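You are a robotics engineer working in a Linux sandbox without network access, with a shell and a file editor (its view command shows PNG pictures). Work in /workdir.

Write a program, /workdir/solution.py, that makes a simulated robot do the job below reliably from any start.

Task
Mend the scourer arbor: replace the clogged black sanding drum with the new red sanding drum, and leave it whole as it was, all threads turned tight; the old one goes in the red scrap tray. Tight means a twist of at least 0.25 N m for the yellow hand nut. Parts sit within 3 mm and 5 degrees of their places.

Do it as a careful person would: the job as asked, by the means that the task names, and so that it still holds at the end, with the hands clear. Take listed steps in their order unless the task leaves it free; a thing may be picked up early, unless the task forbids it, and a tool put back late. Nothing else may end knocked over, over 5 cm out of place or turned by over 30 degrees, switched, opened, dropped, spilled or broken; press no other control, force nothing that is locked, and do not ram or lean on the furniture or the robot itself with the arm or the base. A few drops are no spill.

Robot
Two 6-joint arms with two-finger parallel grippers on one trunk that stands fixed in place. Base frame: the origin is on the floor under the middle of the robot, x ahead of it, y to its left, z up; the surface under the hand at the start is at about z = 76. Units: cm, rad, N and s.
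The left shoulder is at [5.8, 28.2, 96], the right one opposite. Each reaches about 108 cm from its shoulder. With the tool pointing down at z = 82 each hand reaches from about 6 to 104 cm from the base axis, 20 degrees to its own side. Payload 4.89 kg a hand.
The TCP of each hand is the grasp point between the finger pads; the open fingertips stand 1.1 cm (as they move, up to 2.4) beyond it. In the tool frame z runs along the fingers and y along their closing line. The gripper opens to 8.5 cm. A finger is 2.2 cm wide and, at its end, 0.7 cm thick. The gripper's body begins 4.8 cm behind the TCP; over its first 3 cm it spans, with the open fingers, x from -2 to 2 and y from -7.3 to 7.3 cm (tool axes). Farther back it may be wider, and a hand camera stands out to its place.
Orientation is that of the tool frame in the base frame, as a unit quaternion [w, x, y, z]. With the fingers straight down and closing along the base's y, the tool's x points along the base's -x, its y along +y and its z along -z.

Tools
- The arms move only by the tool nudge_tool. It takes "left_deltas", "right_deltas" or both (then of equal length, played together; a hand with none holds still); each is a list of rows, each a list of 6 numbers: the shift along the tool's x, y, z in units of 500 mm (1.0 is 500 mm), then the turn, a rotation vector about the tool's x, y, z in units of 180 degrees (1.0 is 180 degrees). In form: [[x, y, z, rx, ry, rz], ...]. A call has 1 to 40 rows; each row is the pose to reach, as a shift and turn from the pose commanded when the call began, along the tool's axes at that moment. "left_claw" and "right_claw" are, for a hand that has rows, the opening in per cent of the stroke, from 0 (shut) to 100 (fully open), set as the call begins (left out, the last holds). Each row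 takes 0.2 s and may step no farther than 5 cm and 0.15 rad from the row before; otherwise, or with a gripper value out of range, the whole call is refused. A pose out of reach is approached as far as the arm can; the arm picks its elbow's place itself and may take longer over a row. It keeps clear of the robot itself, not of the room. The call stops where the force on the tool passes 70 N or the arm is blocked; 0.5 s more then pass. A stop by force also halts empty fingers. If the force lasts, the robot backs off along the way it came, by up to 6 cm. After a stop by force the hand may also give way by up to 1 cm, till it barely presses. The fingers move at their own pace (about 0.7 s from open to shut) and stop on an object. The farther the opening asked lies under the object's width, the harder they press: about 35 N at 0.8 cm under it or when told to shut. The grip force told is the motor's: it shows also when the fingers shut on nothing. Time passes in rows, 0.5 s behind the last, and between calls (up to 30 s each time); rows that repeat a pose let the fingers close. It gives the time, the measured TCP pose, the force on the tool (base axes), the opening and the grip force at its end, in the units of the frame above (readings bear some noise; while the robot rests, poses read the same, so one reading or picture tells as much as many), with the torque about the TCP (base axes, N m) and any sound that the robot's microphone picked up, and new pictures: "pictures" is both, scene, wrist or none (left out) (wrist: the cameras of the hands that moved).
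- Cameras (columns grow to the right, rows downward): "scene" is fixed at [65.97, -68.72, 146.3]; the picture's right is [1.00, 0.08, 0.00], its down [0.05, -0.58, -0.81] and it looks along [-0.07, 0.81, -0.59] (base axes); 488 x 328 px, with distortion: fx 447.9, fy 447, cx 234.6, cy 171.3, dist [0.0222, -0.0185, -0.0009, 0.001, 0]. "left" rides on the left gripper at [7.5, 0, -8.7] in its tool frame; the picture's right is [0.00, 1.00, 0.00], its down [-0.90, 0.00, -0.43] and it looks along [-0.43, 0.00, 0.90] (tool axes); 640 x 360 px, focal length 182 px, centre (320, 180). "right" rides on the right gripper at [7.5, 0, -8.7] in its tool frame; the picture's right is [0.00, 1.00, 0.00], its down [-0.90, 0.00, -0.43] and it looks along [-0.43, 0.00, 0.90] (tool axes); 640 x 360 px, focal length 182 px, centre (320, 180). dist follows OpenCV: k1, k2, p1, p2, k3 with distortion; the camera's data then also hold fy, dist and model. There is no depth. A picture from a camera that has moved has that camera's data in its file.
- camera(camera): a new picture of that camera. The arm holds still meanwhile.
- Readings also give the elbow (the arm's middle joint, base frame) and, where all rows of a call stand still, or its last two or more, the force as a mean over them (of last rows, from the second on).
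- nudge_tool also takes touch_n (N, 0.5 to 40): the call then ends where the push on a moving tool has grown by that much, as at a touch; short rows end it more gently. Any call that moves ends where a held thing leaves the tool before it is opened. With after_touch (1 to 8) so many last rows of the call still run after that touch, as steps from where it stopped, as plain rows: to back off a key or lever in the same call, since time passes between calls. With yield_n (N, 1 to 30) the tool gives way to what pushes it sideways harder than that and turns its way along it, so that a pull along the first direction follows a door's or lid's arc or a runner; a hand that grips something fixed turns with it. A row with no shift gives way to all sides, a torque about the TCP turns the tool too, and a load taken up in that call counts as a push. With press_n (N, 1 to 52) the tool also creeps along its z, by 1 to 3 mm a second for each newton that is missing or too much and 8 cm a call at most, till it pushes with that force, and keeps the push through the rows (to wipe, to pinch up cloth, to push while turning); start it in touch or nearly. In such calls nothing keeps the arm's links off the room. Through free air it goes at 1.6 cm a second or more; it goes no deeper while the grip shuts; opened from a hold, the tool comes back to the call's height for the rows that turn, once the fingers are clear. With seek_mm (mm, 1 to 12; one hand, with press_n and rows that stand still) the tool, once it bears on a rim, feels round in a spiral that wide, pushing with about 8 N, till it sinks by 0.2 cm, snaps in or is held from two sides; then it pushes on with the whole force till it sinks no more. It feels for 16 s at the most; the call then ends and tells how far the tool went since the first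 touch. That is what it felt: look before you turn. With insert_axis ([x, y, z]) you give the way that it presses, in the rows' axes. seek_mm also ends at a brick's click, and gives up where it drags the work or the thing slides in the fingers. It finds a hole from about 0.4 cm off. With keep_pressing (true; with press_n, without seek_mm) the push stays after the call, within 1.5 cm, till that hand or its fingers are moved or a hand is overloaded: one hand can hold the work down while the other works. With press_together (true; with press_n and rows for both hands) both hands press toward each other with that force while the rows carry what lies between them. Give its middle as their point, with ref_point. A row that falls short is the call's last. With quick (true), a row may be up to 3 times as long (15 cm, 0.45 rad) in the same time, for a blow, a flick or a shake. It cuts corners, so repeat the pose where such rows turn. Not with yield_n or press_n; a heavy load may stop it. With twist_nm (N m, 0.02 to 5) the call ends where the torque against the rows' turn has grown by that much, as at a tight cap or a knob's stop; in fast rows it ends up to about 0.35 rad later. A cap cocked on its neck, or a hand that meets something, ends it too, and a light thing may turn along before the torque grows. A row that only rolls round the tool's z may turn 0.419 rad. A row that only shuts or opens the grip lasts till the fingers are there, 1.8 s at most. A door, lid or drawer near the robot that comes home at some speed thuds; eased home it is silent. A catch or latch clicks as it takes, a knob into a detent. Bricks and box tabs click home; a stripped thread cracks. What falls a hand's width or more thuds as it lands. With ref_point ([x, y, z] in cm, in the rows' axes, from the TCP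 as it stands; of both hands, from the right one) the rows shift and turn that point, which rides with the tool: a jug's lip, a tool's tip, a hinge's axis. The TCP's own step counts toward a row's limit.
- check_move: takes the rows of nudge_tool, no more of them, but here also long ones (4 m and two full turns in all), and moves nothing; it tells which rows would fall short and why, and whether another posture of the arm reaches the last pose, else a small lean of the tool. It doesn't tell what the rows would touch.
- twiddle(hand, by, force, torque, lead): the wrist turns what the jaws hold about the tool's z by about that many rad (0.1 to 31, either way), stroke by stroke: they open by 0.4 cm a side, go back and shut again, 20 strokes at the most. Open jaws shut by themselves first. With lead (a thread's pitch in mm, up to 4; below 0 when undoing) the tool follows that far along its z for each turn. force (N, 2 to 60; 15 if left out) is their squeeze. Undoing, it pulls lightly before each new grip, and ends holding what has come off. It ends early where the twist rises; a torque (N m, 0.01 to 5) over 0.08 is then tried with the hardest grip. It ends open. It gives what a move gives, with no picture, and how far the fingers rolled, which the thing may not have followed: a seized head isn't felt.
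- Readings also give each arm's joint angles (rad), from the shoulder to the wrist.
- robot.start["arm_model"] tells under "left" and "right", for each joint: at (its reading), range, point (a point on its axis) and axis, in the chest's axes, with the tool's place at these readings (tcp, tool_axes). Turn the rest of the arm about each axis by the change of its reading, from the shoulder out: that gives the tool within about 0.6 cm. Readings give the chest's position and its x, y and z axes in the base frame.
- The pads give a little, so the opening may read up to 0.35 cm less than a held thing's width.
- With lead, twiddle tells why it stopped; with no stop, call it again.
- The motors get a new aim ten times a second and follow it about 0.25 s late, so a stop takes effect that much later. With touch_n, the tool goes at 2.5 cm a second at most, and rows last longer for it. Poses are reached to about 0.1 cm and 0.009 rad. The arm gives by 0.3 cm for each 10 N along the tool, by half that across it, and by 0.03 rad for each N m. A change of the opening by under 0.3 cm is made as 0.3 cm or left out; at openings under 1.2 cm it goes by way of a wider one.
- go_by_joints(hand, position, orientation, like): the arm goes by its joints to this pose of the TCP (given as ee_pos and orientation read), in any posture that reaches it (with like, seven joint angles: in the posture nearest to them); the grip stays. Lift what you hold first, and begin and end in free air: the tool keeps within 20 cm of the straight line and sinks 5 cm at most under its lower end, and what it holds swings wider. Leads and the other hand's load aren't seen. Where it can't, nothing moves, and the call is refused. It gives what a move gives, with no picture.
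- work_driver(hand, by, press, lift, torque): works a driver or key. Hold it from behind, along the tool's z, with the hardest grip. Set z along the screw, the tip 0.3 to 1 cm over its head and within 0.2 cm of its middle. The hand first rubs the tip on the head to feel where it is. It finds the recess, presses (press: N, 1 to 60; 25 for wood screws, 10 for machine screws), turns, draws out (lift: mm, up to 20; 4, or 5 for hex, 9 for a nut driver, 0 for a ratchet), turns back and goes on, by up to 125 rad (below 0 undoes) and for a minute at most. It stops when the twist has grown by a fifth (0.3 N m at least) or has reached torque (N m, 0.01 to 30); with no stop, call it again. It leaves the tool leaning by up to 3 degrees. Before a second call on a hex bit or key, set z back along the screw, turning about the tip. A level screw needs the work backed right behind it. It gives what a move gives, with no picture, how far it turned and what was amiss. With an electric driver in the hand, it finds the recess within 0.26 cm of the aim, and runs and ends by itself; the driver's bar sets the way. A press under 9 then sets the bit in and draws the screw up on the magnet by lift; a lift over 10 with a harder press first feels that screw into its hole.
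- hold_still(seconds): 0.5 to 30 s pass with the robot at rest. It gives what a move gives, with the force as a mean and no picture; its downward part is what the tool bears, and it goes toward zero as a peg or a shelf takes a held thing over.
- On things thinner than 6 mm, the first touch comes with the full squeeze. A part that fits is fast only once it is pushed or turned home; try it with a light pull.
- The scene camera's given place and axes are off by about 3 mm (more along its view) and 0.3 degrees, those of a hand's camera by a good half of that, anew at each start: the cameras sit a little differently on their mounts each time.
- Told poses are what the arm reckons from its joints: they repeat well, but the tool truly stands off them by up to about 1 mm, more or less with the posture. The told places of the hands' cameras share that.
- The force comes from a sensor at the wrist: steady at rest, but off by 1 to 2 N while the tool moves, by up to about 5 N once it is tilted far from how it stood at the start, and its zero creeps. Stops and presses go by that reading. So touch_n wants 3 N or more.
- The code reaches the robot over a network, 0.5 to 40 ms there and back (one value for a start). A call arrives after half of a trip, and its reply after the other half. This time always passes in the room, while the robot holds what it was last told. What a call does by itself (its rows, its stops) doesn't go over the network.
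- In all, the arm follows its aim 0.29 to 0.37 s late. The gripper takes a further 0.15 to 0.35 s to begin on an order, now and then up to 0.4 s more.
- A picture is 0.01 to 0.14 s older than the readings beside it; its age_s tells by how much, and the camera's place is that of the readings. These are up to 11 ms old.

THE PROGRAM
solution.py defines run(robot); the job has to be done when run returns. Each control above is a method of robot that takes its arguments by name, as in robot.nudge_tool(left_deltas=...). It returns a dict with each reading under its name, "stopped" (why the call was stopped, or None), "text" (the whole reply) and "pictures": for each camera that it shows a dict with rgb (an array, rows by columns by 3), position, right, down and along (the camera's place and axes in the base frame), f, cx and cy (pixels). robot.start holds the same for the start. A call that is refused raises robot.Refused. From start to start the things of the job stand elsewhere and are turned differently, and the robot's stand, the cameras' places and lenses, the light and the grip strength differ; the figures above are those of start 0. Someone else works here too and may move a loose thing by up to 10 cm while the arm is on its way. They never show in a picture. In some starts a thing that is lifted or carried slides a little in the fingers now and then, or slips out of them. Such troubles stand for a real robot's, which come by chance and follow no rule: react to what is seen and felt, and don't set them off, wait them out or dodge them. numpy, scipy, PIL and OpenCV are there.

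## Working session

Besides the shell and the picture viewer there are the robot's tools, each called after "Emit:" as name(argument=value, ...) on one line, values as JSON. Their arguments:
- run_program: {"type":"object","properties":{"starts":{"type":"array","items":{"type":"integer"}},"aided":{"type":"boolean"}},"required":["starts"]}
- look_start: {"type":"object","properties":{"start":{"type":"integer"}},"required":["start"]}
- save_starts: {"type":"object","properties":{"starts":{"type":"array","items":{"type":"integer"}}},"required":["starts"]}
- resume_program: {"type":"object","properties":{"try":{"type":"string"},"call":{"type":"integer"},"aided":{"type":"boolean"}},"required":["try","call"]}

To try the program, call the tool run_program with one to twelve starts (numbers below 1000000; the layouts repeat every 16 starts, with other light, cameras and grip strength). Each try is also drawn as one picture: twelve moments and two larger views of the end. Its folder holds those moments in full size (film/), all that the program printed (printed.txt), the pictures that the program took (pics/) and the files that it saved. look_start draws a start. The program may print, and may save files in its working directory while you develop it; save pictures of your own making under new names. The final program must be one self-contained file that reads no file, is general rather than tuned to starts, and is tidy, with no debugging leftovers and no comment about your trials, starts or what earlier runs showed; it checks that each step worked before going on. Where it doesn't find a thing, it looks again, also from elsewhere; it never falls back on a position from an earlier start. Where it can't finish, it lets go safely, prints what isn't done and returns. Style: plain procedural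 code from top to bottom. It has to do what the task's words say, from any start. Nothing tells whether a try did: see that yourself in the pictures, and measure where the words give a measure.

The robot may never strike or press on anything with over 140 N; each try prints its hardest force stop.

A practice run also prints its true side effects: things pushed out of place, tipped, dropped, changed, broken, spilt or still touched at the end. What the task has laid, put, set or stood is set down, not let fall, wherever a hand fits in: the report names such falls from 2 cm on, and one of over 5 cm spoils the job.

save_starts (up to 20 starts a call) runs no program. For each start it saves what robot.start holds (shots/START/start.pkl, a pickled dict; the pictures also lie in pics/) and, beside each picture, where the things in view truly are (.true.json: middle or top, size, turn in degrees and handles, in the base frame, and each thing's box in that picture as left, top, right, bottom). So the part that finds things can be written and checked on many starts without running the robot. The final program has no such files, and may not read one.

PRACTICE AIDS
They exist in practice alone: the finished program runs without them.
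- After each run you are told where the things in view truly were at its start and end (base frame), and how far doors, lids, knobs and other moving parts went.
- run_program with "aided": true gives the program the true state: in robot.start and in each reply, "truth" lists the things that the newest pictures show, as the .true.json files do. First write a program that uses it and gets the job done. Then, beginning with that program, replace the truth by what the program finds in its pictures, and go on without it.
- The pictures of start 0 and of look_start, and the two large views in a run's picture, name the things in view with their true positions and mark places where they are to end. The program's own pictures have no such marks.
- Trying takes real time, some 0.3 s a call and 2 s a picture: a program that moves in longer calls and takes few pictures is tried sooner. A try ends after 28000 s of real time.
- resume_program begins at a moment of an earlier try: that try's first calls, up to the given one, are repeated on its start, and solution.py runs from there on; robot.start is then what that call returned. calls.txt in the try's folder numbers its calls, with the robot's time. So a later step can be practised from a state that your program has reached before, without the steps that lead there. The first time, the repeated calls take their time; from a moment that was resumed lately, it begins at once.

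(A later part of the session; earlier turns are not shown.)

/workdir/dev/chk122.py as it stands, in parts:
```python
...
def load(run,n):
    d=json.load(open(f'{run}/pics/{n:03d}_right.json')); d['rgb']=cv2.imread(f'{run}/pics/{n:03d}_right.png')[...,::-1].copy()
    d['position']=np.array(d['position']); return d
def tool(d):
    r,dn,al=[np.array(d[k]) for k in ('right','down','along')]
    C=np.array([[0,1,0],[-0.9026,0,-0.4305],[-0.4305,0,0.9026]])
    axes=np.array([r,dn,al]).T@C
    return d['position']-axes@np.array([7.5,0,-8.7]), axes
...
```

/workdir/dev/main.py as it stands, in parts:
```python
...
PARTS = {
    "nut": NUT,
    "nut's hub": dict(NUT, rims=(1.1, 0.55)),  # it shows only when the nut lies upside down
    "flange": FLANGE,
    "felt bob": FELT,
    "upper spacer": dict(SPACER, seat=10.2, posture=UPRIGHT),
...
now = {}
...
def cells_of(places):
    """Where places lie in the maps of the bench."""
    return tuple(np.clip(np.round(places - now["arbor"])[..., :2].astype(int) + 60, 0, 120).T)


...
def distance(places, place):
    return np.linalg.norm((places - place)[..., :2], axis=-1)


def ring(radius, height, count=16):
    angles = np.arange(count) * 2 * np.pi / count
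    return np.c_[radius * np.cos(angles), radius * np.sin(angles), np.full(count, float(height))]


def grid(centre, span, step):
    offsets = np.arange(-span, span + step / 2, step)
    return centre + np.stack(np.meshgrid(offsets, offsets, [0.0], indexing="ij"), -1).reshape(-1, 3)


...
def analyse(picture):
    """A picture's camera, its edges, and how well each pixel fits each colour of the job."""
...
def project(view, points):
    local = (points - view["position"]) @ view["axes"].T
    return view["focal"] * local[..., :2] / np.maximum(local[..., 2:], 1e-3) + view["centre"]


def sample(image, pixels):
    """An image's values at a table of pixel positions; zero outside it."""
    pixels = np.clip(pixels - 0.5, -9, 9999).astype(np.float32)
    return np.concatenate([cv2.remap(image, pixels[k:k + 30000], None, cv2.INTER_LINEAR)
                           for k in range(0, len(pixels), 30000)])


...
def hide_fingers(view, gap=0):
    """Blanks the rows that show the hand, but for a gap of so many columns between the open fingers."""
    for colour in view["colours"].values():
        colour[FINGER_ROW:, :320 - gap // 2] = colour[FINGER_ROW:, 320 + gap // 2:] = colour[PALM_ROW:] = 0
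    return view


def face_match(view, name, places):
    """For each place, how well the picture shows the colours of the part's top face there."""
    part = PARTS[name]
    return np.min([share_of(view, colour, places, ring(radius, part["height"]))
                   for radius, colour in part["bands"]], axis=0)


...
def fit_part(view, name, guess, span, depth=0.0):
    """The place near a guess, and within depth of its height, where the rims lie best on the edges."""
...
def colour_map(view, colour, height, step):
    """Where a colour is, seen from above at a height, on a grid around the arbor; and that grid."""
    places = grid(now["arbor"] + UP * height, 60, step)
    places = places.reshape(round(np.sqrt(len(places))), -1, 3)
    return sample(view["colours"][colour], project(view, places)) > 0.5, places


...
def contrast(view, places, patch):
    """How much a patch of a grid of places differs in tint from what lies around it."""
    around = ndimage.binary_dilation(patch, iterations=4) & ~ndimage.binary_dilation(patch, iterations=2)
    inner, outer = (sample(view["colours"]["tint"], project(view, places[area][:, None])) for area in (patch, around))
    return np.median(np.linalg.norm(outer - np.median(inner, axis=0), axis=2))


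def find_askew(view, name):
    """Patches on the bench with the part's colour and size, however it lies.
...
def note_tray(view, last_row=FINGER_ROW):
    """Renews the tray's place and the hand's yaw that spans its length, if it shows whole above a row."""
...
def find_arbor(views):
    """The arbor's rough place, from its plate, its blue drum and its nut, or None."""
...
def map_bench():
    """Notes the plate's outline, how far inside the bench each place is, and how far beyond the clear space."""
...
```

```bash
cd /workdir && ls runs/042_start151/pics/*.png | xargs -n1 basename | tr '\n' ' '; echo; cat dev/test_askew.py | head -60; cat runs/042_start151/pics/203_right.json; sed -n 1,45p runs/042_start151/calls.txt | tr '\n' ';'
```

```text
000_left.png 000_right.png 000_scene.png 003_right.png 006_right.png 008_right.png 017_right.png 019_right.png 022_right.png 024_right.png 026_right.png 030_right.png 032_right.png 036_right.png 038_right.png 040_right.png 042_right.png 059_right.png 068_right.png 070_right.png 080_right.png 089_right.png 091_right.png 100_right.png 108_right.png 110_right.png 119_right.png 126_right.png 128_right.png 137_right.png 145_right.png 147_right.png 156_right.png 164_right.png 166_right.png 175_right.png 177_right.png 184_right.png 186_right.png 190_right.png 194_right.png 196_right.png 203_right.png 205_right.png 208_right.png 210_right.png 212_right.png 
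import sys,glob,pickle,time,numpy as np
sys.path.insert(0,'dev'); import main as M; from crops import *
key = {"lower spacer": "spacer","upper spacer":"spacer", "old drum": "black", "new drum": "new red", "blue drum": "blue", "felt bob": "felt","nut":"nut","flange":"flange"}
n=miss=0; errs=[]
for run in sys.argv[1:]:
    seen=set()
    for nm,on,p in surveys(run):
        d=load(p)
        if on or not d['truth']: continue
        v=M.hide_fingers(M.analyse(d)); A=M.now['arbor']
        T=[t for t in d['truth'] if key[nm] in t['name'] and 'centre' in t and M.distance(np.array(t['centre']),A)>1]
        if 'spacer' in nm and len(T)>1 and nm in M.now['places']: T=[min(T,key=lambda t:M.distance(np.array(t['centre']),M.now['places'][nm]))]
        t0=time.time(); f=M.find_askew(v,nm); dt=time.time()-t0
        good=[x for x in f if any(M.distance(x[0],np.array(t['centre']))<1.5 for t in T)]
        n+=1
        if good: errs.append(min(M.distance(good[0][0],np.array(t['centre'])) for t in T))
        if not good or len(f)>len(good) or good[0][1] is not None or any(3<t['tilt']<177 for t in T):
            print(p[5:],nm,[((np.array(t['centre'])-A).round(1).tolist(),t['tilt']) for t in T],[((x[0]-A)[:2].round(1).tolist(),x[1]) for x in f])
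print(n,len(errs),np.percentile(errs,[50,90,100]),dt)
{"position": [49.46, -6.07, 116.63], "right": [-0.0013, 1.0, -0.006], "down": [0.9043, 0.0037, 0.4269], "along": [0.4269, -0.0049, -0.9043], "f": 181.5, "cx": 320.0, "cy": 180.0, "age_s": 0.113}1 2.9 s nudge_tool;2 4.6 s nudge_tool;3 4.6 s camera;4 6.2 s nudge_tool;5 6.2 s camera;6 7.5 s nudge_tool;7 7.6 s camera;8 10.1 s nudge_tool;9 11.2 s nudge_tool;10 17.9 s nudge_tool;11 19.2 s nudge_tool;12 21.7 s nudge_tool;13 24.8 s nudge_tool;14 24.8 s camera;15 27.9 s nudge_tool;16 27.9 s camera;17 31.5 s nudge_tool;18 31.5 s camera;19 33.8 s nudge_tool;20 33.8 s camera;21 35.0 s nudge_tool;22 35.0 s camera;23 36.3 s nudge_tool;24 38.6 s nudge_tool;25 38.6 s camera;26 39.8 s nudge_tool;27 39.8 s camera;28 41.1 s nudge_tool;29 44.4 s nudge_tool;30 44.4 s camera;31 45.6 s nudge_tool;32 45.6 s camera;33 46.8 s nudge_tool;34 46.8 s camera;35 48.0 s nudge_tool;36 48.0 s camera;37 51.6 s nudge_tool;38 53.7 s nudge_tool;39 56.0 s nudge_tool;40 57.9 s nudge_tool;41 59.9 s nudge_tool;42 134.9 s twiddle;43 203.0 s twiddle;44 252.2 s twiddle;45 253.7 s nudge_tool;
```

```bash
cd /workdir && cat dev/tail.py dev/tail2.py dev/tail3.py | head -150; cat dev/mkresume.py dev/resume.py | head -80
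```

```text
# ---- development only: tracing
import functools as _ft, os as _os
np.set_printoptions(precision=2, suppress=True, linewidth=200)
_log = open("trace.txt", "w")
_count = [0]
def _say(*a):
    print(f"{now['reply']['t']:6.0f}", *a, file=_log, flush=True)
def _rel(x):
    if isinstance(x, np.ndarray) and x.shape == (3,) and "arbor" in now and x[2] > 50: return x - now["arbor"]
    return x
def _short(x):
    if isinstance(x, dict): return "view"
    if isinstance(x, np.ndarray) and x.size > 6: return f"<{len(x)}>"
    if isinstance(x, (tuple, list)): return "(" + " ".join(_short(y) for y in x) + ")"
    if isinstance(x, float): return f"{x:.2f}"
    return str(_rel(x)) if not callable(x) else x.__name__
def _wrap(name, enter=False):
    f = globals()[name]
    @_ft.wraps(f)
    def g(*a, **k):
        if enter: _say("==", name, _short(a))
        r = f(*a, **k)
        if not enter: _say("  ", name, _short(a), "->", _short(r))
        return r
    globals()[name] = g
for _n in "fit_part find_on_rod find_askew parking_spot feel_down".split(): _wrap(_n)
for _n in "take_off put_on gather hover_over pick turn_nut_over set_down scrap grip_on_rod aim_at_rod thread_on unscrew tighten let_go lift_off_rod".split(): _wrap(_n, True)
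_call, _look, _survey, _measure, _see = call, look, survey, measure_arbor, see_grip
def call(control, **k):
    r = _call(control, **k)
    heard = [l for l in r["text"].split("\n") if l.startswith("heard")]
    if r["stopped"] or heard or control == "twiddle" or "press_n" in k or "right_claw" in k or "left_claw" in k or (k.get("right_deltas") and len(k["right_deltas"]) == 2 and k["right_deltas"][0][:5] == [0] * 5):
        _say("   call", control, [x for x in k if "deltas" not in x], _rel(pose()[0]), "F", r.get(now["hand"] + "_mean force", reading("ft_force")), "Tz", reading("wrist_torque")[2], "w", reading("gripper_width"), "g", reading("grip_force"), (r["stopped"] or "")[:130], heard or "", r.get("fingers rolled", ""))
    return r
def look():
    import pickle
    r = now["robot"].camera(camera=now["hand"])
    p = r["pictures"][now["hand"]]
    _count[0] += 1
    d = dict(p, truth=r.get("truth"), now={k: v for k, v in now.items() if k not in ("robot", "reply", "overview")}, tcp=pose())
    pickle.dump(d, open(f"p{_count[0]:03d}.pkl", "wb"))
    now["truth"] = r.get("truth")
    _say("   look", _count[0])
    return analyse(p)
def _true(name):
    key = {"upper spacer": "spacer", "lower spacer": "spacer", "old drum": "black", "new drum": "new red", "blue drum": "blue", "felt bob": "felt"}.get(name, name)
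    return [(np.array(t["centre"]) - UP * PARTS[name]["height"] / 2 - now["arbor"], t.get("tilt")) for t in now["truth"] or [] if key in t["name"] and "size" in t]
def survey(name):
    try: _survey(name)
    finally: _say("survey", name, "rod", _rel(now["on rod"]), "tray", _rel(now["tray"]), {k: tuple(np.round(_rel(v)[:2], 1).tolist()) for k, v in now["places"].items()}, _true(name) or "")
def measure_arbor():
    _measure()
    _say("arbor", now["arbor"], "mount", now["mount"] * [1, 1, 1, 57, 57, 57], {k: v - now["arbor"] for k, v in now["rod"].items()}, "wood", now["wood"])
def see_grip():
    r = _see()
    _say("   grip", r, "off-nominal", pose()[1] @ (now["offset"] - grip_offset(now["held"], now["level"])), "at", _rel(held_place()), _true(now["held"]) or "")
    return r
_use = use_hand
def use_hand(hand):
    if hand != now["hand"]: _say("== use_hand", hand)
    _use(hand)

_follow = follow
def follow(stops, step):
    try:
        _follow(stops, step)
    except Trouble as t:
        _say("   follow trouble", t, [(np.round(_rel(np.array(p, float)), 1), q, round(stretch(p, q), 1)) for p, q in stops], "at", _rel(pose()[0]), read_posture(), reading("joint angles"))
        raise

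_see2 = see_grip
def see_grip():
    exp = held_place()
    _f = globals()["fit_part"]; got = []
    globals()["fit_part"] = lambda *a, **k: (got.append(_f(*a, **k)), got[-1])[1]
    try: r = _see2()
    finally: globals()["fit_part"] = _f
    if got and got[0] is not None:
        _say("   size", now["held"], "tilt", now["level"], "raw slide %.2f" % (exp[2] - got[0][2]), "false %.2f" % now["false slide"], "norm %.2f" % np.linalg.norm(now["offset"] - grip_offset(now["held"], now["level"])))
    return r
import sys,pickle,numpy as np
saved=pickle.load(open(sys.argv[1],'rb'))['now']
keep={k:saved[k] for k in ('wood','mount','rod','places','tried','tray','tray yaw','held','fitted','scrapped','twist','arbor')}
np.set_printoptions(precision=6)
print(f'''

# ---- development only: go on from a saved state
def run(robot):
    array = np.array; float32 = np.float32
    now.clear(); now.update({keep!r}, robot=robot, reply=robot.start, shunned=[])
    call("hold_still", seconds=0.5)
    map_bench()
    steps = [(f"fit the {{name}}", name, put_on, is_on) for name in {sys.argv[2].split(",")!r}]
    try:
        while steps:
            work_on(*steps[0][1:]); steps.pop(0)
        print("Done")
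    except (Failed, Trouble, robot.Refused) as reason:
        print("Stopped", reason)
''')


# ---- development only: go on from a saved state
def run(robot):
    array = np.array; float32 = np.float32
    now.clear(); now.update({'wood': array([ 0.202388, -0.355559,  4.648606], dtype=float32), 'mount': array([ 0.111169,  0.067219,  0.071036,  0.001136, -0.000974, -0.000511]), 'rod': {(-90.0, 45.0): array([60.90805 , -1.131179, 75.815514]), (-90.0, 0.0): array([60.968456, -1.030443, 75.815514])}, 'places': {'nut': array([ 59.060943, -16.283095,  75.815514]), 'flange': array([49.985816,  8.265842, 75.815514]), 'felt bob': array([62.039854, 11.897496, 75.815514]), 'upper spacer': array([46.940058, -5.147986, 75.815514]), 'blue drum': array([ 65.64147 , -22.912375,  75.815514]), 'lower spacer': array([ 67.870868, -12.937132,  75.815514]), 'old drum': array([50.858872, 24.558422, 76.215514])}, 'tried': [(array([ 67.870868, -12.937132,  75.815514]), -90.0)], 'tray': array([50.960938, 24.666901, 75.815514]), 'tray yaw': 0.0, 'held': None, 'fitted': 'new drum', 'scrapped': True, 'twist': 0.0, 'arbor': array([60.960943, -1.083095, 75.815514])}, robot=robot, reply=robot.start, shunned=[])
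    call("hold_still", seconds=0.5)
    map_bench()
    steps = [(f"fit the {name}", name, put_on, is_on) for name in ['lower spacer', 'blue drum']]
    try:
        while steps:
            work_on(*steps[0][1:]); steps.pop(0)
        print("Done")
    except (Failed, Trouble, robot.Refused) as reason:
        print("Stopped", reason)
```

```bash
cd /workdir && cat > dev/chk151.py <<'E'
import sys, json, glob, numpy as np, cv2
sys.path.insert(0,'dev'); import main as M
from chk122 import load
np.set_printoptions(precision=2, suppress=True, linewidth=200)
def rebuild(run):
    ns=sorted(int(p[-13:-10]) for p in glob.glob(run+'/pics/*_right.png'))
    M.now.clear(); M.now.update(hand='right',wood=M.WOOD,mount=np.zeros(6),rod={},places={},tried=[],shunned=[],tray=None,held=None)
    v=M.hide_fingers(M.analyse(load(run,ns[1]))); g=M.find_arbor([v])
    around=np.vstack([M.ring(r,0,40) for r in (9,11,13)])
    M.now['wood']=np.median(M.sample(v['colours']['tint'],M.project(v,g+around[None]))[0],axis=0); M.now['arbor']=g
    seat=M.UP*14.4
    for n,span in ((ns[2],4),(ns[3],1.5),(ns[5],1)):
        v=M.analyse(load(run,n)); pl=M.grid(M.now['arbor']+seat,span,0.15); m=M.face_match(v,'nut',pl)
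        M.now['arbor']=M.fit_part(v,'nut',pl[m>=0.9*m.max()].mean(axis=0),0.6,0.4*span)-seat
    M.now['arbor'][2]=75.9
    mv,lk=M.move,M.look
    M.move=lambda *a,**k:None; M.look=lambda:M.analyse(load(run,ns[12]))
    M.map_bench(); M.move,M.look=mv,lk
    return ns
if __name__=='__main__':
    run='runs/042_start151'; ns=rebuild(run); print(M.now['arbor'],M.now['wood'])
    name='new drum'; part=M.PARTS[name]; T=np.array([78.1,17.3,75.9])
    print('inland',M.now['inland'][M.cells_of(T)],'beyond',M.now['beyond'][M.cells_of(T)])
    ims=[]
    for n in ns[-5:]:
        v=M.hide_fingers(M.analyse(load(run,n)),gap=124)
        seen,places=M.colour_map(v,'red',1.5,0.2)
        labels,count=M.ndimage.label(M.ndimage.binary_opening(M.ndimage.binary_fill_holes(seen),iterations=2))
        print(n,M.project(v,T+M.UP*2.8),M.find_askew(v,name))
        for l in range(1,count+1):
            mid,sides,turn=cv2.minAreaRect(places[labels==l][:,:2].astype(np.float32)); p=np.r_[mid,75.9]
            if M.distance(p,T)<8: print('    ',p,np.array(sides),turn,'inland',M.now['inland'][M.cells_of(p)],'contrast',M.contrast(v,places,labels==l))
        im=v['picture']['rgb'].copy(); q=M.project(v,T+M.UP*2.8).astype(int)
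        x0,y0=np.clip(q-(50,50),0,(540,260)); c=cv2.resize(im[y0:y0+100,x0:x0+100],None,fx=3,fy=3,interpolation=cv2.INTER_CUBIC)
        m=cv2.resize((v['colours']['red'][y0:y0+100,x0:x0+100]*255).astype(np.uint8),None,fx=3,fy=3)
        ims.append(np.vstack([c,np.dstack([m]*3)]))
    cv2.imwrite('pics/s151b.png',np.hstack(ims)[...,::-1])
    cv2.imwrite('pics/s151c.png',np.hstack([cv2.resize(np.clip(M.now['inland']*20,0,255).astype(np.uint8),None,fx=4,fy=4,interpolation=0),cv2.resize(np.clip(128+M.now['beyond']*10,0,255).astype(np.uint8),None,fx=4,fy=4,interpolation=0)]))
E
python3 dev/chk151.py
```

```text
[60.61  3.95 75.9 ] [ 0.17 -0.29  4.69]
inland 0.0 beyond 2.0
203 [412.14 218.3 ] []
205 [316.64 222.15] []
     [79.11 17.25 75.9 ] [5.8 6.2] 90.0 inland 0.0 contrast 0.863593
208 [491.86 198.15] []
     [78.11 18.75 75.9 ] [8.4 3.8] 90.0 inland 0.0 contrast 0.98009455
210 [364.12 205.45] []
     [79.01 17.65 75.9 ] [5.6 5.8] 0.0 inland 0.0 contrast 0.754074
212 [376.23 240.25] []
     [79.46 17.19 75.9 ] [7.47 4.53] 8.130047798156738 inland 0.0 contrast 1.0647707
```

View /workdir/pics/s151b.png

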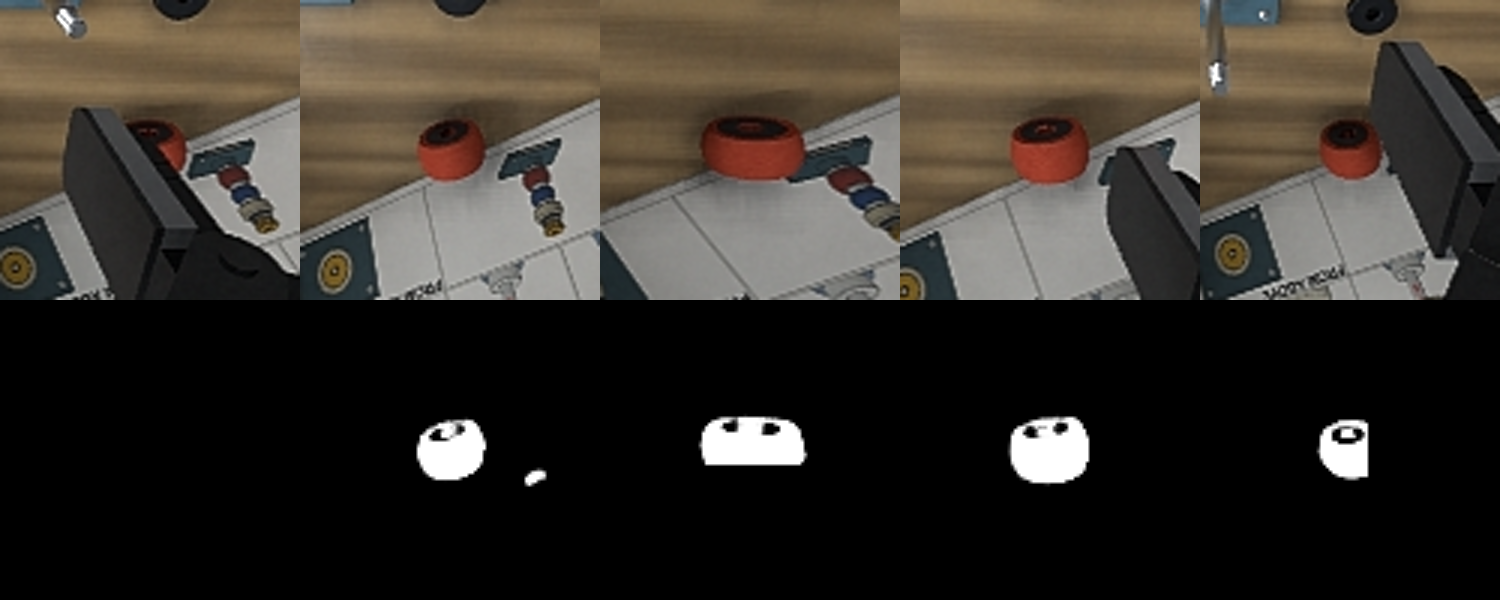

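View /workdir/pics/s151c.png

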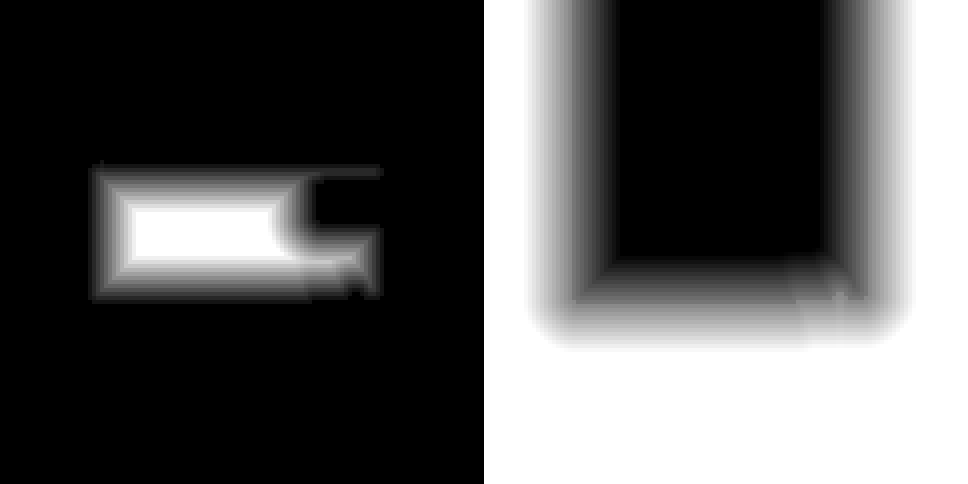

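View /workdir/runs/042_start151/film.png

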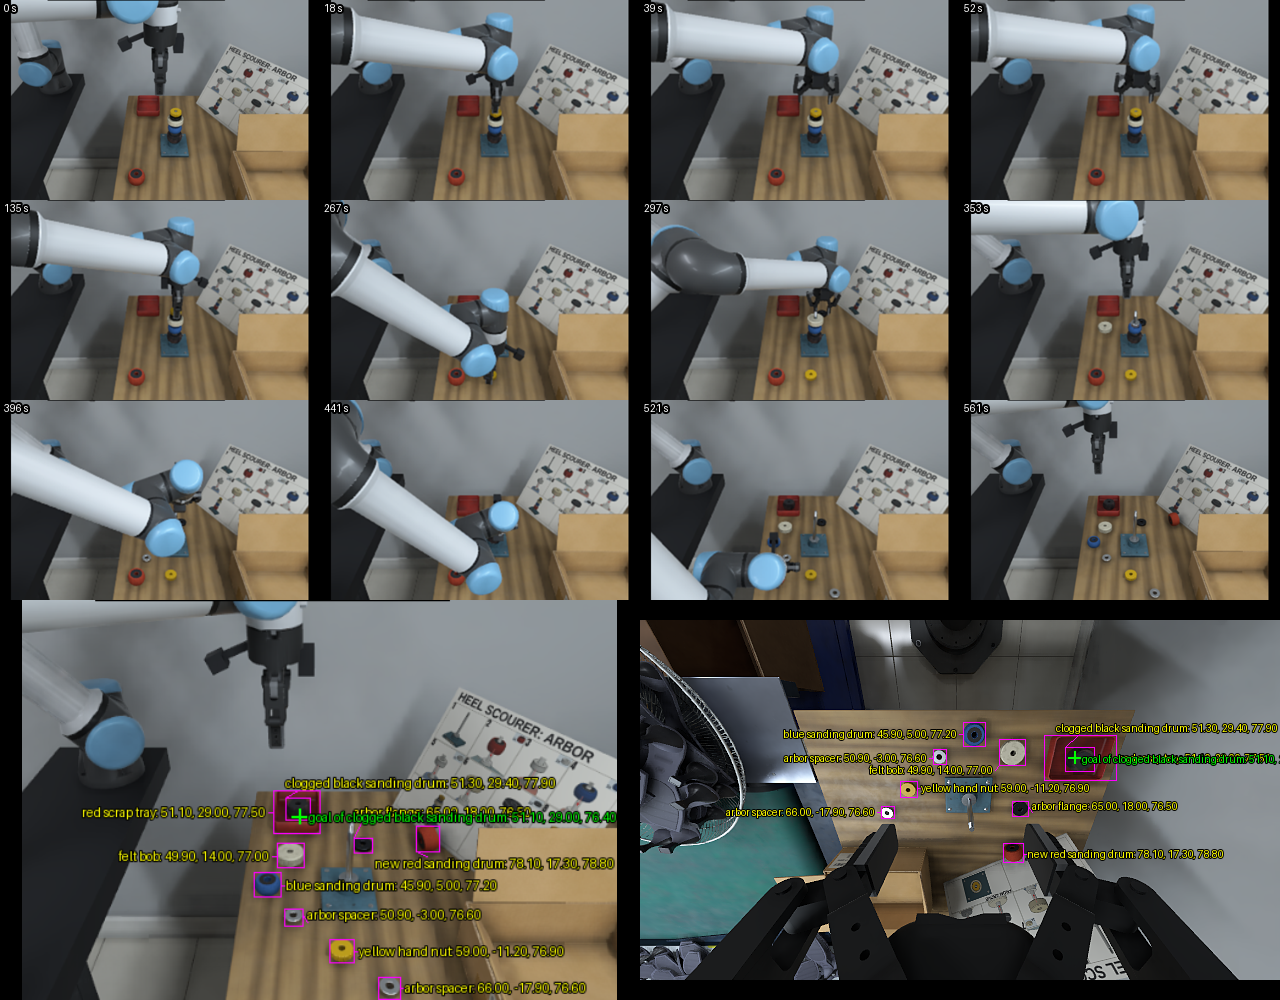

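```bash
cd /workdir && cat > dev/fp_far.py <<'E'
import sys, glob, json, numpy as np, cv2, pickle
from multiprocessing import Pool
sys.path.insert(0,'dev'); import main as M
from chk122 import load, tool
from chk151 import rebuild
nd=M.ndimage
def one(run):
    try: ns=rebuild(run)
    except Exception as e: return []
    out=[]; done=[]
    for n in ns[12:]:
        d=load(run,n); tcp,axes=tool(d); rel=tcp-M.now['arbor']
        if rel[2]<22 or axes[2,2]>-0.98: continue
        key=np.r_[rel,axes[:,1]*10]
        if any(np.linalg.norm(key-k)<2 for k in done) and n not in ns[-6:]: continue
        done.append(key)
        v=M.hide_fingers(M.analyse(d),gap=124)
        wood=M.colour_map(v,'wood',1.5,0.2)[0]
        for name in ['nut','flange','felt bob','upper spacer','blue drum','old drum','new drum']:
            part=M.PARTS[name]
            seen,places=M.colour_map(v,part['bands'][-1][1],1.5,0.2)
            labels,count=nd.label(nd.binary_opening(nd.binary_fill_holes(seen),iterations=2))
            for l,sl in enumerate(nd.find_objects(labels),1):
                pts=places[sl][labels[sl]==l]
                mid,sides,turn=cv2.minAreaRect(pts[:,:2].astype(np.float32)); p=np.r_[mid,75.9]
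                if not(0.8<max(sides)/part['width']<1.3 and min(sides)>0.7*part['height']): continue
                if M.now['inland'][M.cells_of(p)]>2: continue
                patch=labels==l
                c=M.contrast(v,places,patch)
                if c<=0.25: continue
                around=nd.binary_dilation(patch,iterations=4)&~nd.binary_dilation(patch,iterations=2)
                out.append((run,n,name,p,np.array(sides),float(wood[around].mean()),float(c),float(M.now['beyond'][M.cells_of(p)]),M.project(v,p+M.UP*1.5)))
    return out
if __name__=='__main__':
    runs=sorted(glob.glob('runs/04[12]_start*'))+sorted(glob.glob('runs/03[67]_start*'))
    with Pool(4) as P: R=sum(P.map(one,runs),[])
    pickle.dump(R,open('dev/fp_far.pkl','wb'))
    print(len(runs),len(R))
    w=np.array([r[5] for r in R]); print(np.histogram(w,np.arange(0,1.05,0.1))[0])
    for r in R:
        if r[5]>0.25: print(r[0][5:],r[1],r[2],r[3][:2].round(1),r[4].round(1),'wood %.2f con %.2f bey %.0f'%r[5:8])
E
nproc; timeout 560 python3 dev/fp_far.py | head -70
```

```text
2
48 1061
[319  80 112  76 197  92  25 128  13  19]
041_start132 39 nut [ 89.5 -20.6] [3.6 4.5] wood 0.72 con 0.43 bey 5
041_start132 39 flange [ 48.  -33.1] [2.6 3.4] wood 0.43 con 0.74 bey -3
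041_start132 39 blue drum [ 48.4 -25.5] [5.  6.2] wood 0.41 con 1.93 bey -11
041_start132 190 old drum [ 49.9 -32.9] [5.6 3.4] wood 0.26 con 1.02 bey -3
041_start132 474 nut [ 89.5 -20.5] [3.8 3.6] wood 0.72 con 0.41 bey 5
041_start132 474 flange [ 47.9 -33.1] [2.6 3.6] wood 0.31 con 0.79 bey -3
041_start132 474 flange [ 48.6 -20.1] [5. 5.] wood 0.27 con 0.92 bey -16
041_start132 474 blue drum [ 48.5 -25.5] [6.2 4.8] wood 0.42 con 1.94 bey -11
041_start132 474 old drum [ 48.6 -20.1] [5. 5.] wood 0.27 con 0.92 bey -16
041_start132 476 nut [ 89.5 -20.6] [4.  3.6] wood 0.72 con 0.42 bey 5
041_start132 476 flange [ 47.9 -33.1] [2.6 3.6] wood 0.41 con 0.78 bey -3
041_start132 476 blue drum [ 48.4 -25.5] [6.2 5. ] wood 0.37 con 1.97 bey -11
041_start133 39 nut [ 94.5 -25.9] [4.2 3.6] wood 0.73 con 0.39 bey 5
041_start133 39 flange [ 52.8 -37.8] [3.4 2.4] wood 0.59 con 0.68 bey -2
041_start133 39 blue drum [ 53.2 -30.4] [6.  5.4] wood 0.46 con 1.56 bey -10
041_start133 372 nut [ 94.5 -25.8] [4. 4.] wood 0.74 con 0.40 bey 5
041_start133 372 flange [ 52.8 -37.9] [2.6 3.4] wood 0.50 con 0.68 bey -2
041_start133 372 blue drum [ 53.3 -30.5] [6.2 5.2] wood 0.43 con 1.75 bey -10
041_start133 374 nut [ 94.5 -26.1] [3.8 3.9] wood 0.74 con 0.39 bey 5
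041_start133 374 flange [ 53. -38.] [3.4 2.4] wood 0.54 con 0.69 bey -2
041_start133 374 blue drum [ 53.3 -30.4] [5.2 6. ] wood 0.45 con 1.74 bey -10
041_start134 38 nut [ 79.  -25.5] [3.6 3.6] wood 0.72 con 0.37 bey 3
041_start134 38 nut [95.9 -0.2] [1.8 3.4] wood 0.69 con 0.45 bey 21
041_start134 38 flange [ 37.7 -37.7] [2.4 3.4] wood 0.46 con 0.80 bey -2
041_start134 38 blue drum [ 38.4 -30.2] [4.8 5.8] wood 0.46 con 1.83 bey -10
041_start134 38 old drum [ 38.4 -25.9] [6.8 4.8] wood 0.27 con 0.89 bey -14
041_start134 388 nut [ 79.  -25.5] [3.4 4.4] wood 0.72 con 0.38 bey 3
041_start134 388 nut [96.  -0.1] [2.  3.6] wood 0.55 con 0.45 bey 21
041_start134 388 flange [ 37.9 -37.7] [3.8 2.4] wood 0.30 con 0.79 bey -2
041_start134 388 blue drum [ 38.2 -30.1] [6.  4.8] wood 0.40 con 1.88 bey -10
041_start134 390 nut [ 79.  -25.5] [3.2 4. ] wood 0.70 con 0.37 bey 3
041_start134 390 nut [95.9 -0.2] [1.8 3.4] wood 0.75 con 0.40 bey 21
041_start134 390 flange [ 37.9 -37.7] [3.4 2.4] wood 0.46 con 0.74 bey -2
041_start134 390 blue drum [ 38.3 -30.3] [5. 6.] wood 0.46 con 1.82 bey -10
041_start134 390 old drum [ 38.3 -26.3] [6.8 5. ] wood 0.27 con 0.90 bey -14
041_start135 38 nut [ 79.  -20.6] [3.8 4. ] wood 0.76 con 0.38 bey 4
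041_start135 38 flange [ 37.5 -32.9] [2.4 3.4] wood 0.31 con 0.79 bey -2
041_start135 38 felt bob [73.1 31.2] [4.6 1.8] wood 0.54 con 0.74 bey -1
041_start135 38 blue drum [ 38.1 -25.4] [6.2 5. ] wood 0.43 con 1.96 bey -10
041_start135 378 nut [ 79.1 -20.7] [4.  3.8] wood 0.76 con 0.38 bey 4
041_start135 378 flange [ 38.1 -19.9] [5.2 5. ] wood 0.26 con 1.00 bey -15
041_start135 378 felt bob [73.2 31.1] [6.  2.4] wood 0.53 con 0.81 bey -1
041_start135 378 blue drum [ 38.1 -25.4] [6.2 5. ] wood 0.45 con 1.94 bey -10
041_start135 378 old drum [ 38.1 -19.9] [5.2 5. ] wood 0.26 con 1.00 bey -15
041_start135 380 nut [ 79.  -20.5] [3.6 4. ] wood 0.74 con 0.38 bey 4
041_start135 380 nut [93.2  7.8] [3.7 2.7] wood 0.26 con 0.66 bey 19
041_start135 380 flange [ 37.6 -32.9] [2.4 3.6] wood 0.40 con 0.79 bey -2
041_start135 380 felt bob [73.4 31.2] [6.8 2.7] wood 0.52 con 0.84 bey -1
041_start135 380 blue drum [ 38.2 -25.5] [4.8 6. ] wood 0.45 con 2.03 bey -10
041_start136 38 nut [ 83.9 -20.6] [4.2 3.8] wood 0.73 con 0.42 bey 5
041_start136 38 flange [ 42.3 -32.9] [3.4 2.4] wood 0.53 con 0.75 bey -2
041_start136 38 blue drum [ 42.9 -25.2] [6.2 5. ] wood 0.47 con 1.86 bey -10
041_start136 465 nut [ 84.  -20.5] [4. 4.] wood 0.73 con 0.40 bey 5
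041_start136 465 nut [108.  -11.9] [4.4 1.6] wood 0.56 con 1.01 bey 29
041_start136 465 flange [ 42.3 -32.9] [3.4 2.4] wood 0.49 con 0.75 bey -2
041_start136 465 blue drum [ 43.  -25.4] [4.8 6.2] wood 0.45 con 1.85 bey -10
041_start136 494 flange [ 42.3 -32.9] [3.4 2.4] wood 0.50 con 0.76 bey -2
041_start136 494 blue drum [ 43.  -25.4] [6.2 4.8] wood 0.46 con 1.88 bey -10
041_start136 496 nut [ 84.1 -20.7] [3.6 4.3] wood 0.71 con 0.41 bey 5
041_start136 496 flange [ 42.3 -32.9] [3.4 2.4] wood 0.50 con 0.76 bey -2
041_start136 496 blue drum [ 43.  -25.4] [4.8 6.2] wood 0.45 con 1.88 bey -10
041_start137 39 nut [ 79.4 -25.7] [4.2 4. ] wood 0.73 con 0.43 bey 5
041_start137 39 flange [ 37.8 -37.7] [3.4 2.4] wood 0.43 con 0.80 bey -2
041_start137 39 blue drum [ 38.3 -30.3] [5.2 6. ] wood 0.42 con 1.78 bey -10
041_start137 371 nut [ 79.4 -25.6] [3.5 4.2] wood 0.73 con 0.44 bey 5
041_start137 371 flange [ 37.8 -37.7] [3.4 2.4] wood 0.44 con 0.80 bey -2
041_start137 371 blue drum [ 38.4 -30.5] [6. 5.] wood 0.44 con 1.75 bey -10
041_start137 373 nut [ 79.3 -25.7] [4.  4.4] wood 0.75 con 0.45 bey 5Traceback (most recent call last):
  File "/workdir/dev/fp_far.py", line 41, in <module>
    if r[5]>0.25: print(r[0][5:],r[1],r[2],r[3][:2].round(1),r[4].round(1),'wood %.2f con %.2f bey %.0f'%r[5:8])
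                  ~~~~~^^^^^^^^^^^^^^^^^^^^^^^^^^^^^^^^^^^^^^^^^^^^^^^^^^^^^^^^^^^^^^^^^^^^^^^^^^^^^^^^^^^^^^^^^
BrokenPipeError: [Errno 32] Broken pipe
```

```bash
cd /workdir && cat > dev/fp_far2.py <<'E'
import sys, pickle, numpy as np, cv2, collections
sys.path.insert(0,'dev'); import main as M
from chk122 import load
from chk151 import rebuild
R=pickle.load(open('dev/fp_far.pkl','rb'))
A={}
for run in sorted({r[0] for r in R}):
    rebuild(run); A[run]=M.now['arbor'].copy()
pickle.dump(A,open('dev/fp_far_A.pkl','wb'))
groups=collections.defaultdict(list)
for r in R:
    rel=(r[3]-A[r[0]])[:2]
    if rel[0]>11 and r[5]>0.2:
        for k in groups:
            if k[0]==r[2] and np.hypot(*(rel-k[1:]))<4: groups[k].append(r); break
        else: groups[(r[2],*rel.round(0))].append(r)
ims=[]
for i,(k,g) in enumerate(sorted(groups.items())):
    print(i,k[0],np.array(k[1:]),len(g),'wood %.2f-%.2f'%(min(r[5] for r in g),max(r[5] for r in g)),'con %.2f-%.2f'%(min(r[6] for r in g),max(r[6] for r in g)),'bey %.0f'%g[0][7],g[0][0][5:],g[0][1])
    r=g[0]; im=load(r[0],r[1])['rgb']; q=r[8].astype(int); x0,y0=np.clip(q-(45,45),0,(550,270))
    c=cv2.resize(im[y0:y0+90,x0:x0+90],None,fx=2,fy=2); cv2.circle(c,tuple(int(x) for x in (q-(x0,y0))*2),22,(0,255,0),1); cv2.putText(c,f'{i} {k[0]}',(2,14),0,0.5,(0,255,0),1); ims.append(c)
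while len(ims)%7: ims.append(ims[0]*0)
cv2.imwrite('pics/fp.png',np.vstack([np.hstack(ims[i:i+7]) for i in range(0,len(ims),7)])[...,::-1])
E
python3 dev/fp_far2.py
```

```text
0 felt bob [13. 23.] 6 wood 0.54-0.56 con 0.74-0.77 bey -1 042_start144 377
1 felt bob [13. 27.] 17 wood 0.52-0.55 con 0.72-0.84 bey -1 041_start135 38
2 felt bob [ 20. -32.] 1 wood 0.80-0.80 con 0.57-0.57 bey 6 042_start146 366
3 felt bob [27. -2.] 1 wood 0.25-0.25 con 0.81-0.81 bey 13 036_start109 336
4 felt bob [29.  4.] 1 wood 0.23-0.23 con 0.69-0.69 bey 15 042_start148 580
5 felt bob [59.  4.] 1 wood 0.76-0.76 con 0.33-0.33 bey 45 041_start142 333
6 flange [29.  6.] 1 wood 0.27-0.27 con 0.33-0.33 bey 14 036_start113 40
7 flange [34.  7.] 4 wood 0.26-0.32 con 0.27-0.35 bey 20 042_start145 39
8 flange [ 58. -43.] 2 wood 0.42-0.62 con 1.92-2.41 bey 44 041_start141 189
9 new drum [ 13. -17.] 1 wood 1.00-1.00 con 0.63-0.63 bey -2 041_start141 205
10 new drum [19. 13.] 2 wood 0.61-0.67 con 0.75-0.86 bey 4 042_start151 205
11 nut [ 19. -25.] 151 wood 0.69-1.00 con 0.28-0.46 bey 5 041_start132 39
12 nut [ 24. -42.] 1 wood 0.22-0.22 con 0.49-0.49 bey 11 041_start141 205
13 nut [32.  7.] 3 wood 0.32-0.51 con 0.61-0.62 bey 18 042_start145 39
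14 nut [33.  3.] 84 wood 0.21-0.75 con 0.40-0.85 bey 19 041_start133 39
15 nut [36.  5.] 4 wood 0.62-0.67 con 0.50-0.51 bey 22 042_start148 40
16 nut [38.  0.] 7 wood 0.25-0.41 con 0.56-0.66 bey 24 036_start108 39
17 nut [ 43. -16.] 1 wood 0.56-0.56 con 1.01-1.01 bey 29 041_start136 465
18 nut [ 44. -34.] 2 wood 0.31-0.38 con 0.50-0.53 bey 29 042_start151 208
19 nut [ 50. -41.] 1 wood 0.28-0.28 con 0.30-0.30 bey 36 042_start147 188
20 nut [58.  0.] 1 wood 0.20-0.20 con 1.12-1.12 bey 43 036_start113 294
21 old drum [32. -5.] 2 wood 0.42-0.49 con 0.68-0.68 bey 17 042_start151 212
22 old drum [ 58. -43.] 1 wood 0.42-0.42 con 1.92-1.92 bey 44 036_start109 183
23 upper spacer [ 13. -21.] 1 wood 1.00-1.00 con 0.73-0.73 bey -2 042_start150 228
24 upper spacer [13. 23.] 1 wood 0.58-0.58 con 0.66-0.66 bey -1 042_start144 379
25 upper spacer [13. 28.] 9 wood 0.55-0.57 con 0.68-0.72 bey -1 041_start143 39
26 upper spacer [ 20. -30.] 1 wood 0.63-0.63 con 0.54-0.54 bey 6 036_start109 336
```

View /workdir/pics/fp.png

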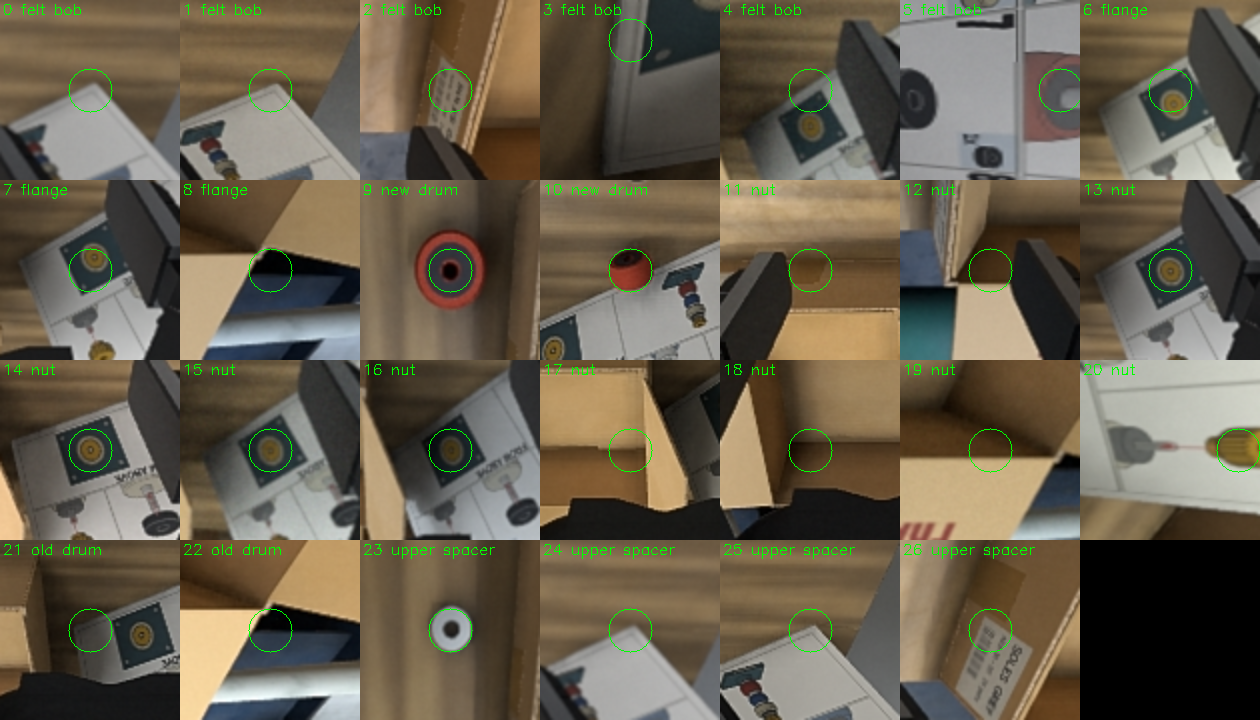

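```bash
cd /workdir && cat > dev/fp_far3.py <<'E'
import sys, pickle, numpy as np, cv2, collections
sys.path.insert(0,'dev'); import main as M
from chk122 import load
from chk151 import rebuild
R=pickle.load(open('dev/fp_far.pkl','rb'))
T={}; inl=[]
for run in sorted({r[0] for r in R}):
    ns=rebuild(run); M.note_tray(M.hide_fingers(M.analyse(load(run,ns[12])))); T[run]=M.now['tray']
    inl.append(M.now['inland'][M.cells_of(T[run])] if T[run] is not None else -1)
print(np.round(inl))
groups=collections.defaultdict(list)
for r in R:
    if T[r[0]] is None: continue
    rel=(r[3]-T[r[0]])[:2]
    if np.hypot(*rel)<11:
        for k in groups:
            if k[0]==r[2] and np.hypot(*(rel-k[1:]))<3: groups[k].append(r); break
        else: groups[(r[2],*rel.round(0))].append(r)
ims=[]
for i,(k,g) in enumerate(sorted(groups.items())):
    print(i,k[0],np.array(k[1:]),len(g),'wood %.2f-%.2f'%(min(r[5] for r in g),max(r[5] for r in g)),'con %.2f-%.2f'%(min(r[6] for r in g),max(r[6] for r in g)),g[0][0][5:],g[0][1])
    r=g[0]; im=load(r[0],r[1])['rgb']; q=r[8].astype(int); x0,y0=np.clip(q-(45,45),0,(550,270))
    c=cv2.resize(im[y0:y0+90,x0:x0+90],None,fx=2,fy=2); cv2.circle(c,tuple(int(x) for x in (q-(x0,y0))*2),22,(0,255,0),1); cv2.putText(c,f'{i} {k[0]}',(2,14),0,0.5,(0,255,0),1); ims.append(c)
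while len(ims)%7: ims.append(ims[0]*0)
cv2.imwrite('pics/fp.png',np.vstack([np.hstack(ims[i:i+7]) for i in range(0,len(ims),7)])[...,::-1])
E
python3 dev/fp_far3.py; cat dev/far.py; cat dev/inject.py | head -70
```

```text
[0. 0. 0. 0. 0. 0. 0. 0. 0. 0. 0. 0. 0. 0. 0. 0. 0. 0. 0. 0. 0. 0. 0. 0. 0. 0. 0. 0. 0. 0. 0. 0. 0. 0. 0. 0. 0. 0. 0. 0. 0. 0. 0. 0. 0. 0. 0. 0.]
0 flange [ 0. -2.] 8 wood 0.00-0.01 con 0.81-0.99 041_start132 287
1 old drum [0. 1.] 109 wood 0.00-0.00 con 0.73-0.99 041_start132 474


# ---- development only: the left arm displaces parts behind the program's back
def _displace(name, offset):
    place, A = now["places"][name].copy(), now["arbor"]
    if distance(place, np.array([6., 42, 0])) > 86: return
    target = A + (*offset[:2], 0)
    if any(distance(target, p) < 6.5 for n, p in now["places"].items() if n != name): return
    use_hand("left")
    try:
        across = now["tray yaw"] if in_tray(place) else None
        tilt = -35.0 if len(offset) > 2 else 0.0
        posture = min(postures_at(place, tilt), key=lambda p: crowding(name, place, p) + (0 if across is None else abs((p[0] - across + 90) % 180 - 90)))
        travel(grip_point(name, place, posture) + UP * HOVER, posture); set_jaws(PARTS[name]["width"] + 2)
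        grasp(name, place, grip_point(name, place, posture), posture); shift(UP * 3, 0.5)
        if tilt:
            end = min(postures_at(target, 55.0), key=lambda p: crowding(name, target, p))
            travel(target + UP * 8 - tool_axes(end) @ now["offset"], end); feel_down(3, 0.4) or feel_down(4.4)
            set_jaws(PARTS[name]["width"] + 2); shift(UP * HOVER, 1.5)
        else:
            set_down(target, min(postures_at(target, 0.0), key=lambda p: crowding(name, target, p)), 1.6, 2)
        print("displaced", name, (place - A)[:2], "->", offset, "t", now["reply"]["t"])
    except Trouble as e:
        print("displacing", name, e); let_go()
    now["places"][name] = place; now["scrapped"] = now["scrapped"] and name != "old drum"
    if distance(place, target) > 12 and name != "upper spacer": del now["places"][name]
_work_on = work_on
def work_on(name, action, is_done):
    plan = PLANS[tuple(int(round(v)) for v in now["arbor"][:2])]
    if action.__name__ == "put_on" and name in plan: _displace(name, plan[name])
    _work_on(name, action, is_done)
    if name == "old drum" and name in plan:
        _displace(name, plan.pop(name)); _work_on(name, action, is_done)
PLANS = {(76, 4): {"old drum": (8, -5), "lower spacer": (8, 12), "blue drum": (2, 22, "side"), "upper spacer": (0, 25), "felt bob": (8, 14), "flange": (8, 7), "nut": (4, 18)},
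         (71, 4): {"old drum": (4, 23), "new drum": (7, 19), "lower spacer": (9, 12), "blue drum": (4, 20, "side"), "upper spacer": (8, 17), "felt bob": (2, 26), "flange": (10, 8), "nut": (7, 14)},
         (66, 4): {"old drum": (1, 25), "lower spacer": (6, 22), "blue drum": (8, 15), "felt bob": (3, 22, "side"), "flange": (0, 28), "nut": (4, 22)}}


# ---- development only: parts are laid somewhere else than the program believes; extra views
_rng = np.random.default_rng()
_park, _work = park, work_on
_done = set()
def park(later=()):
    name, tilt, A = now["held"], now["level"], now["arbor"]
    if name not in _done and _rng.random() < 0.7:
        _done.add(name)
        planned = parking_spots(name, {tilt})[0][0]
        free = now["beyond"]; now["beyond"] = free.copy(); now["beyond"][:78, 25:80] = 0
        r = PARTS[name]["width"] / 2
        for _ in range(300):
            a = _rng.uniform(0, 2 * np.pi); spot = planned + _rng.uniform(7, 10) * np.array([np.cos(a), np.sin(a), 0])
            if not (-19 + r < spot[0] - A[0] < 16.5 - r and -33 < spot[1] - A[1] < 19): continue
            if from_plate(spot) < r + 0.7 or any(distance(spot, p) < r + PARTS[o]["width"] / 2 + 0.7 for o, p in now["places"].items()): continue
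            yaw = free_yaw(name, spot, [tilt])
            if yaw is not None:
                _say("INJECT moved", name, _rel(planned), _rel(spot))
                ok = set_down(spot, (yaw, tilt), 1.6, 0.9)
                now["beyond"] = free
                if ok:
                    now["places"][name] = planned
                    return
                break
        now["beyond"] = free
    return _park(later)
def work_on(name, action, is_done):
    _work(name, action, is_done)
    if _rng.random() < 0.35:
        for viewpoint in VIEWPOINTS[1:]:
            travel(now["arbor"] + viewpoint, (0, 0)); look()
```

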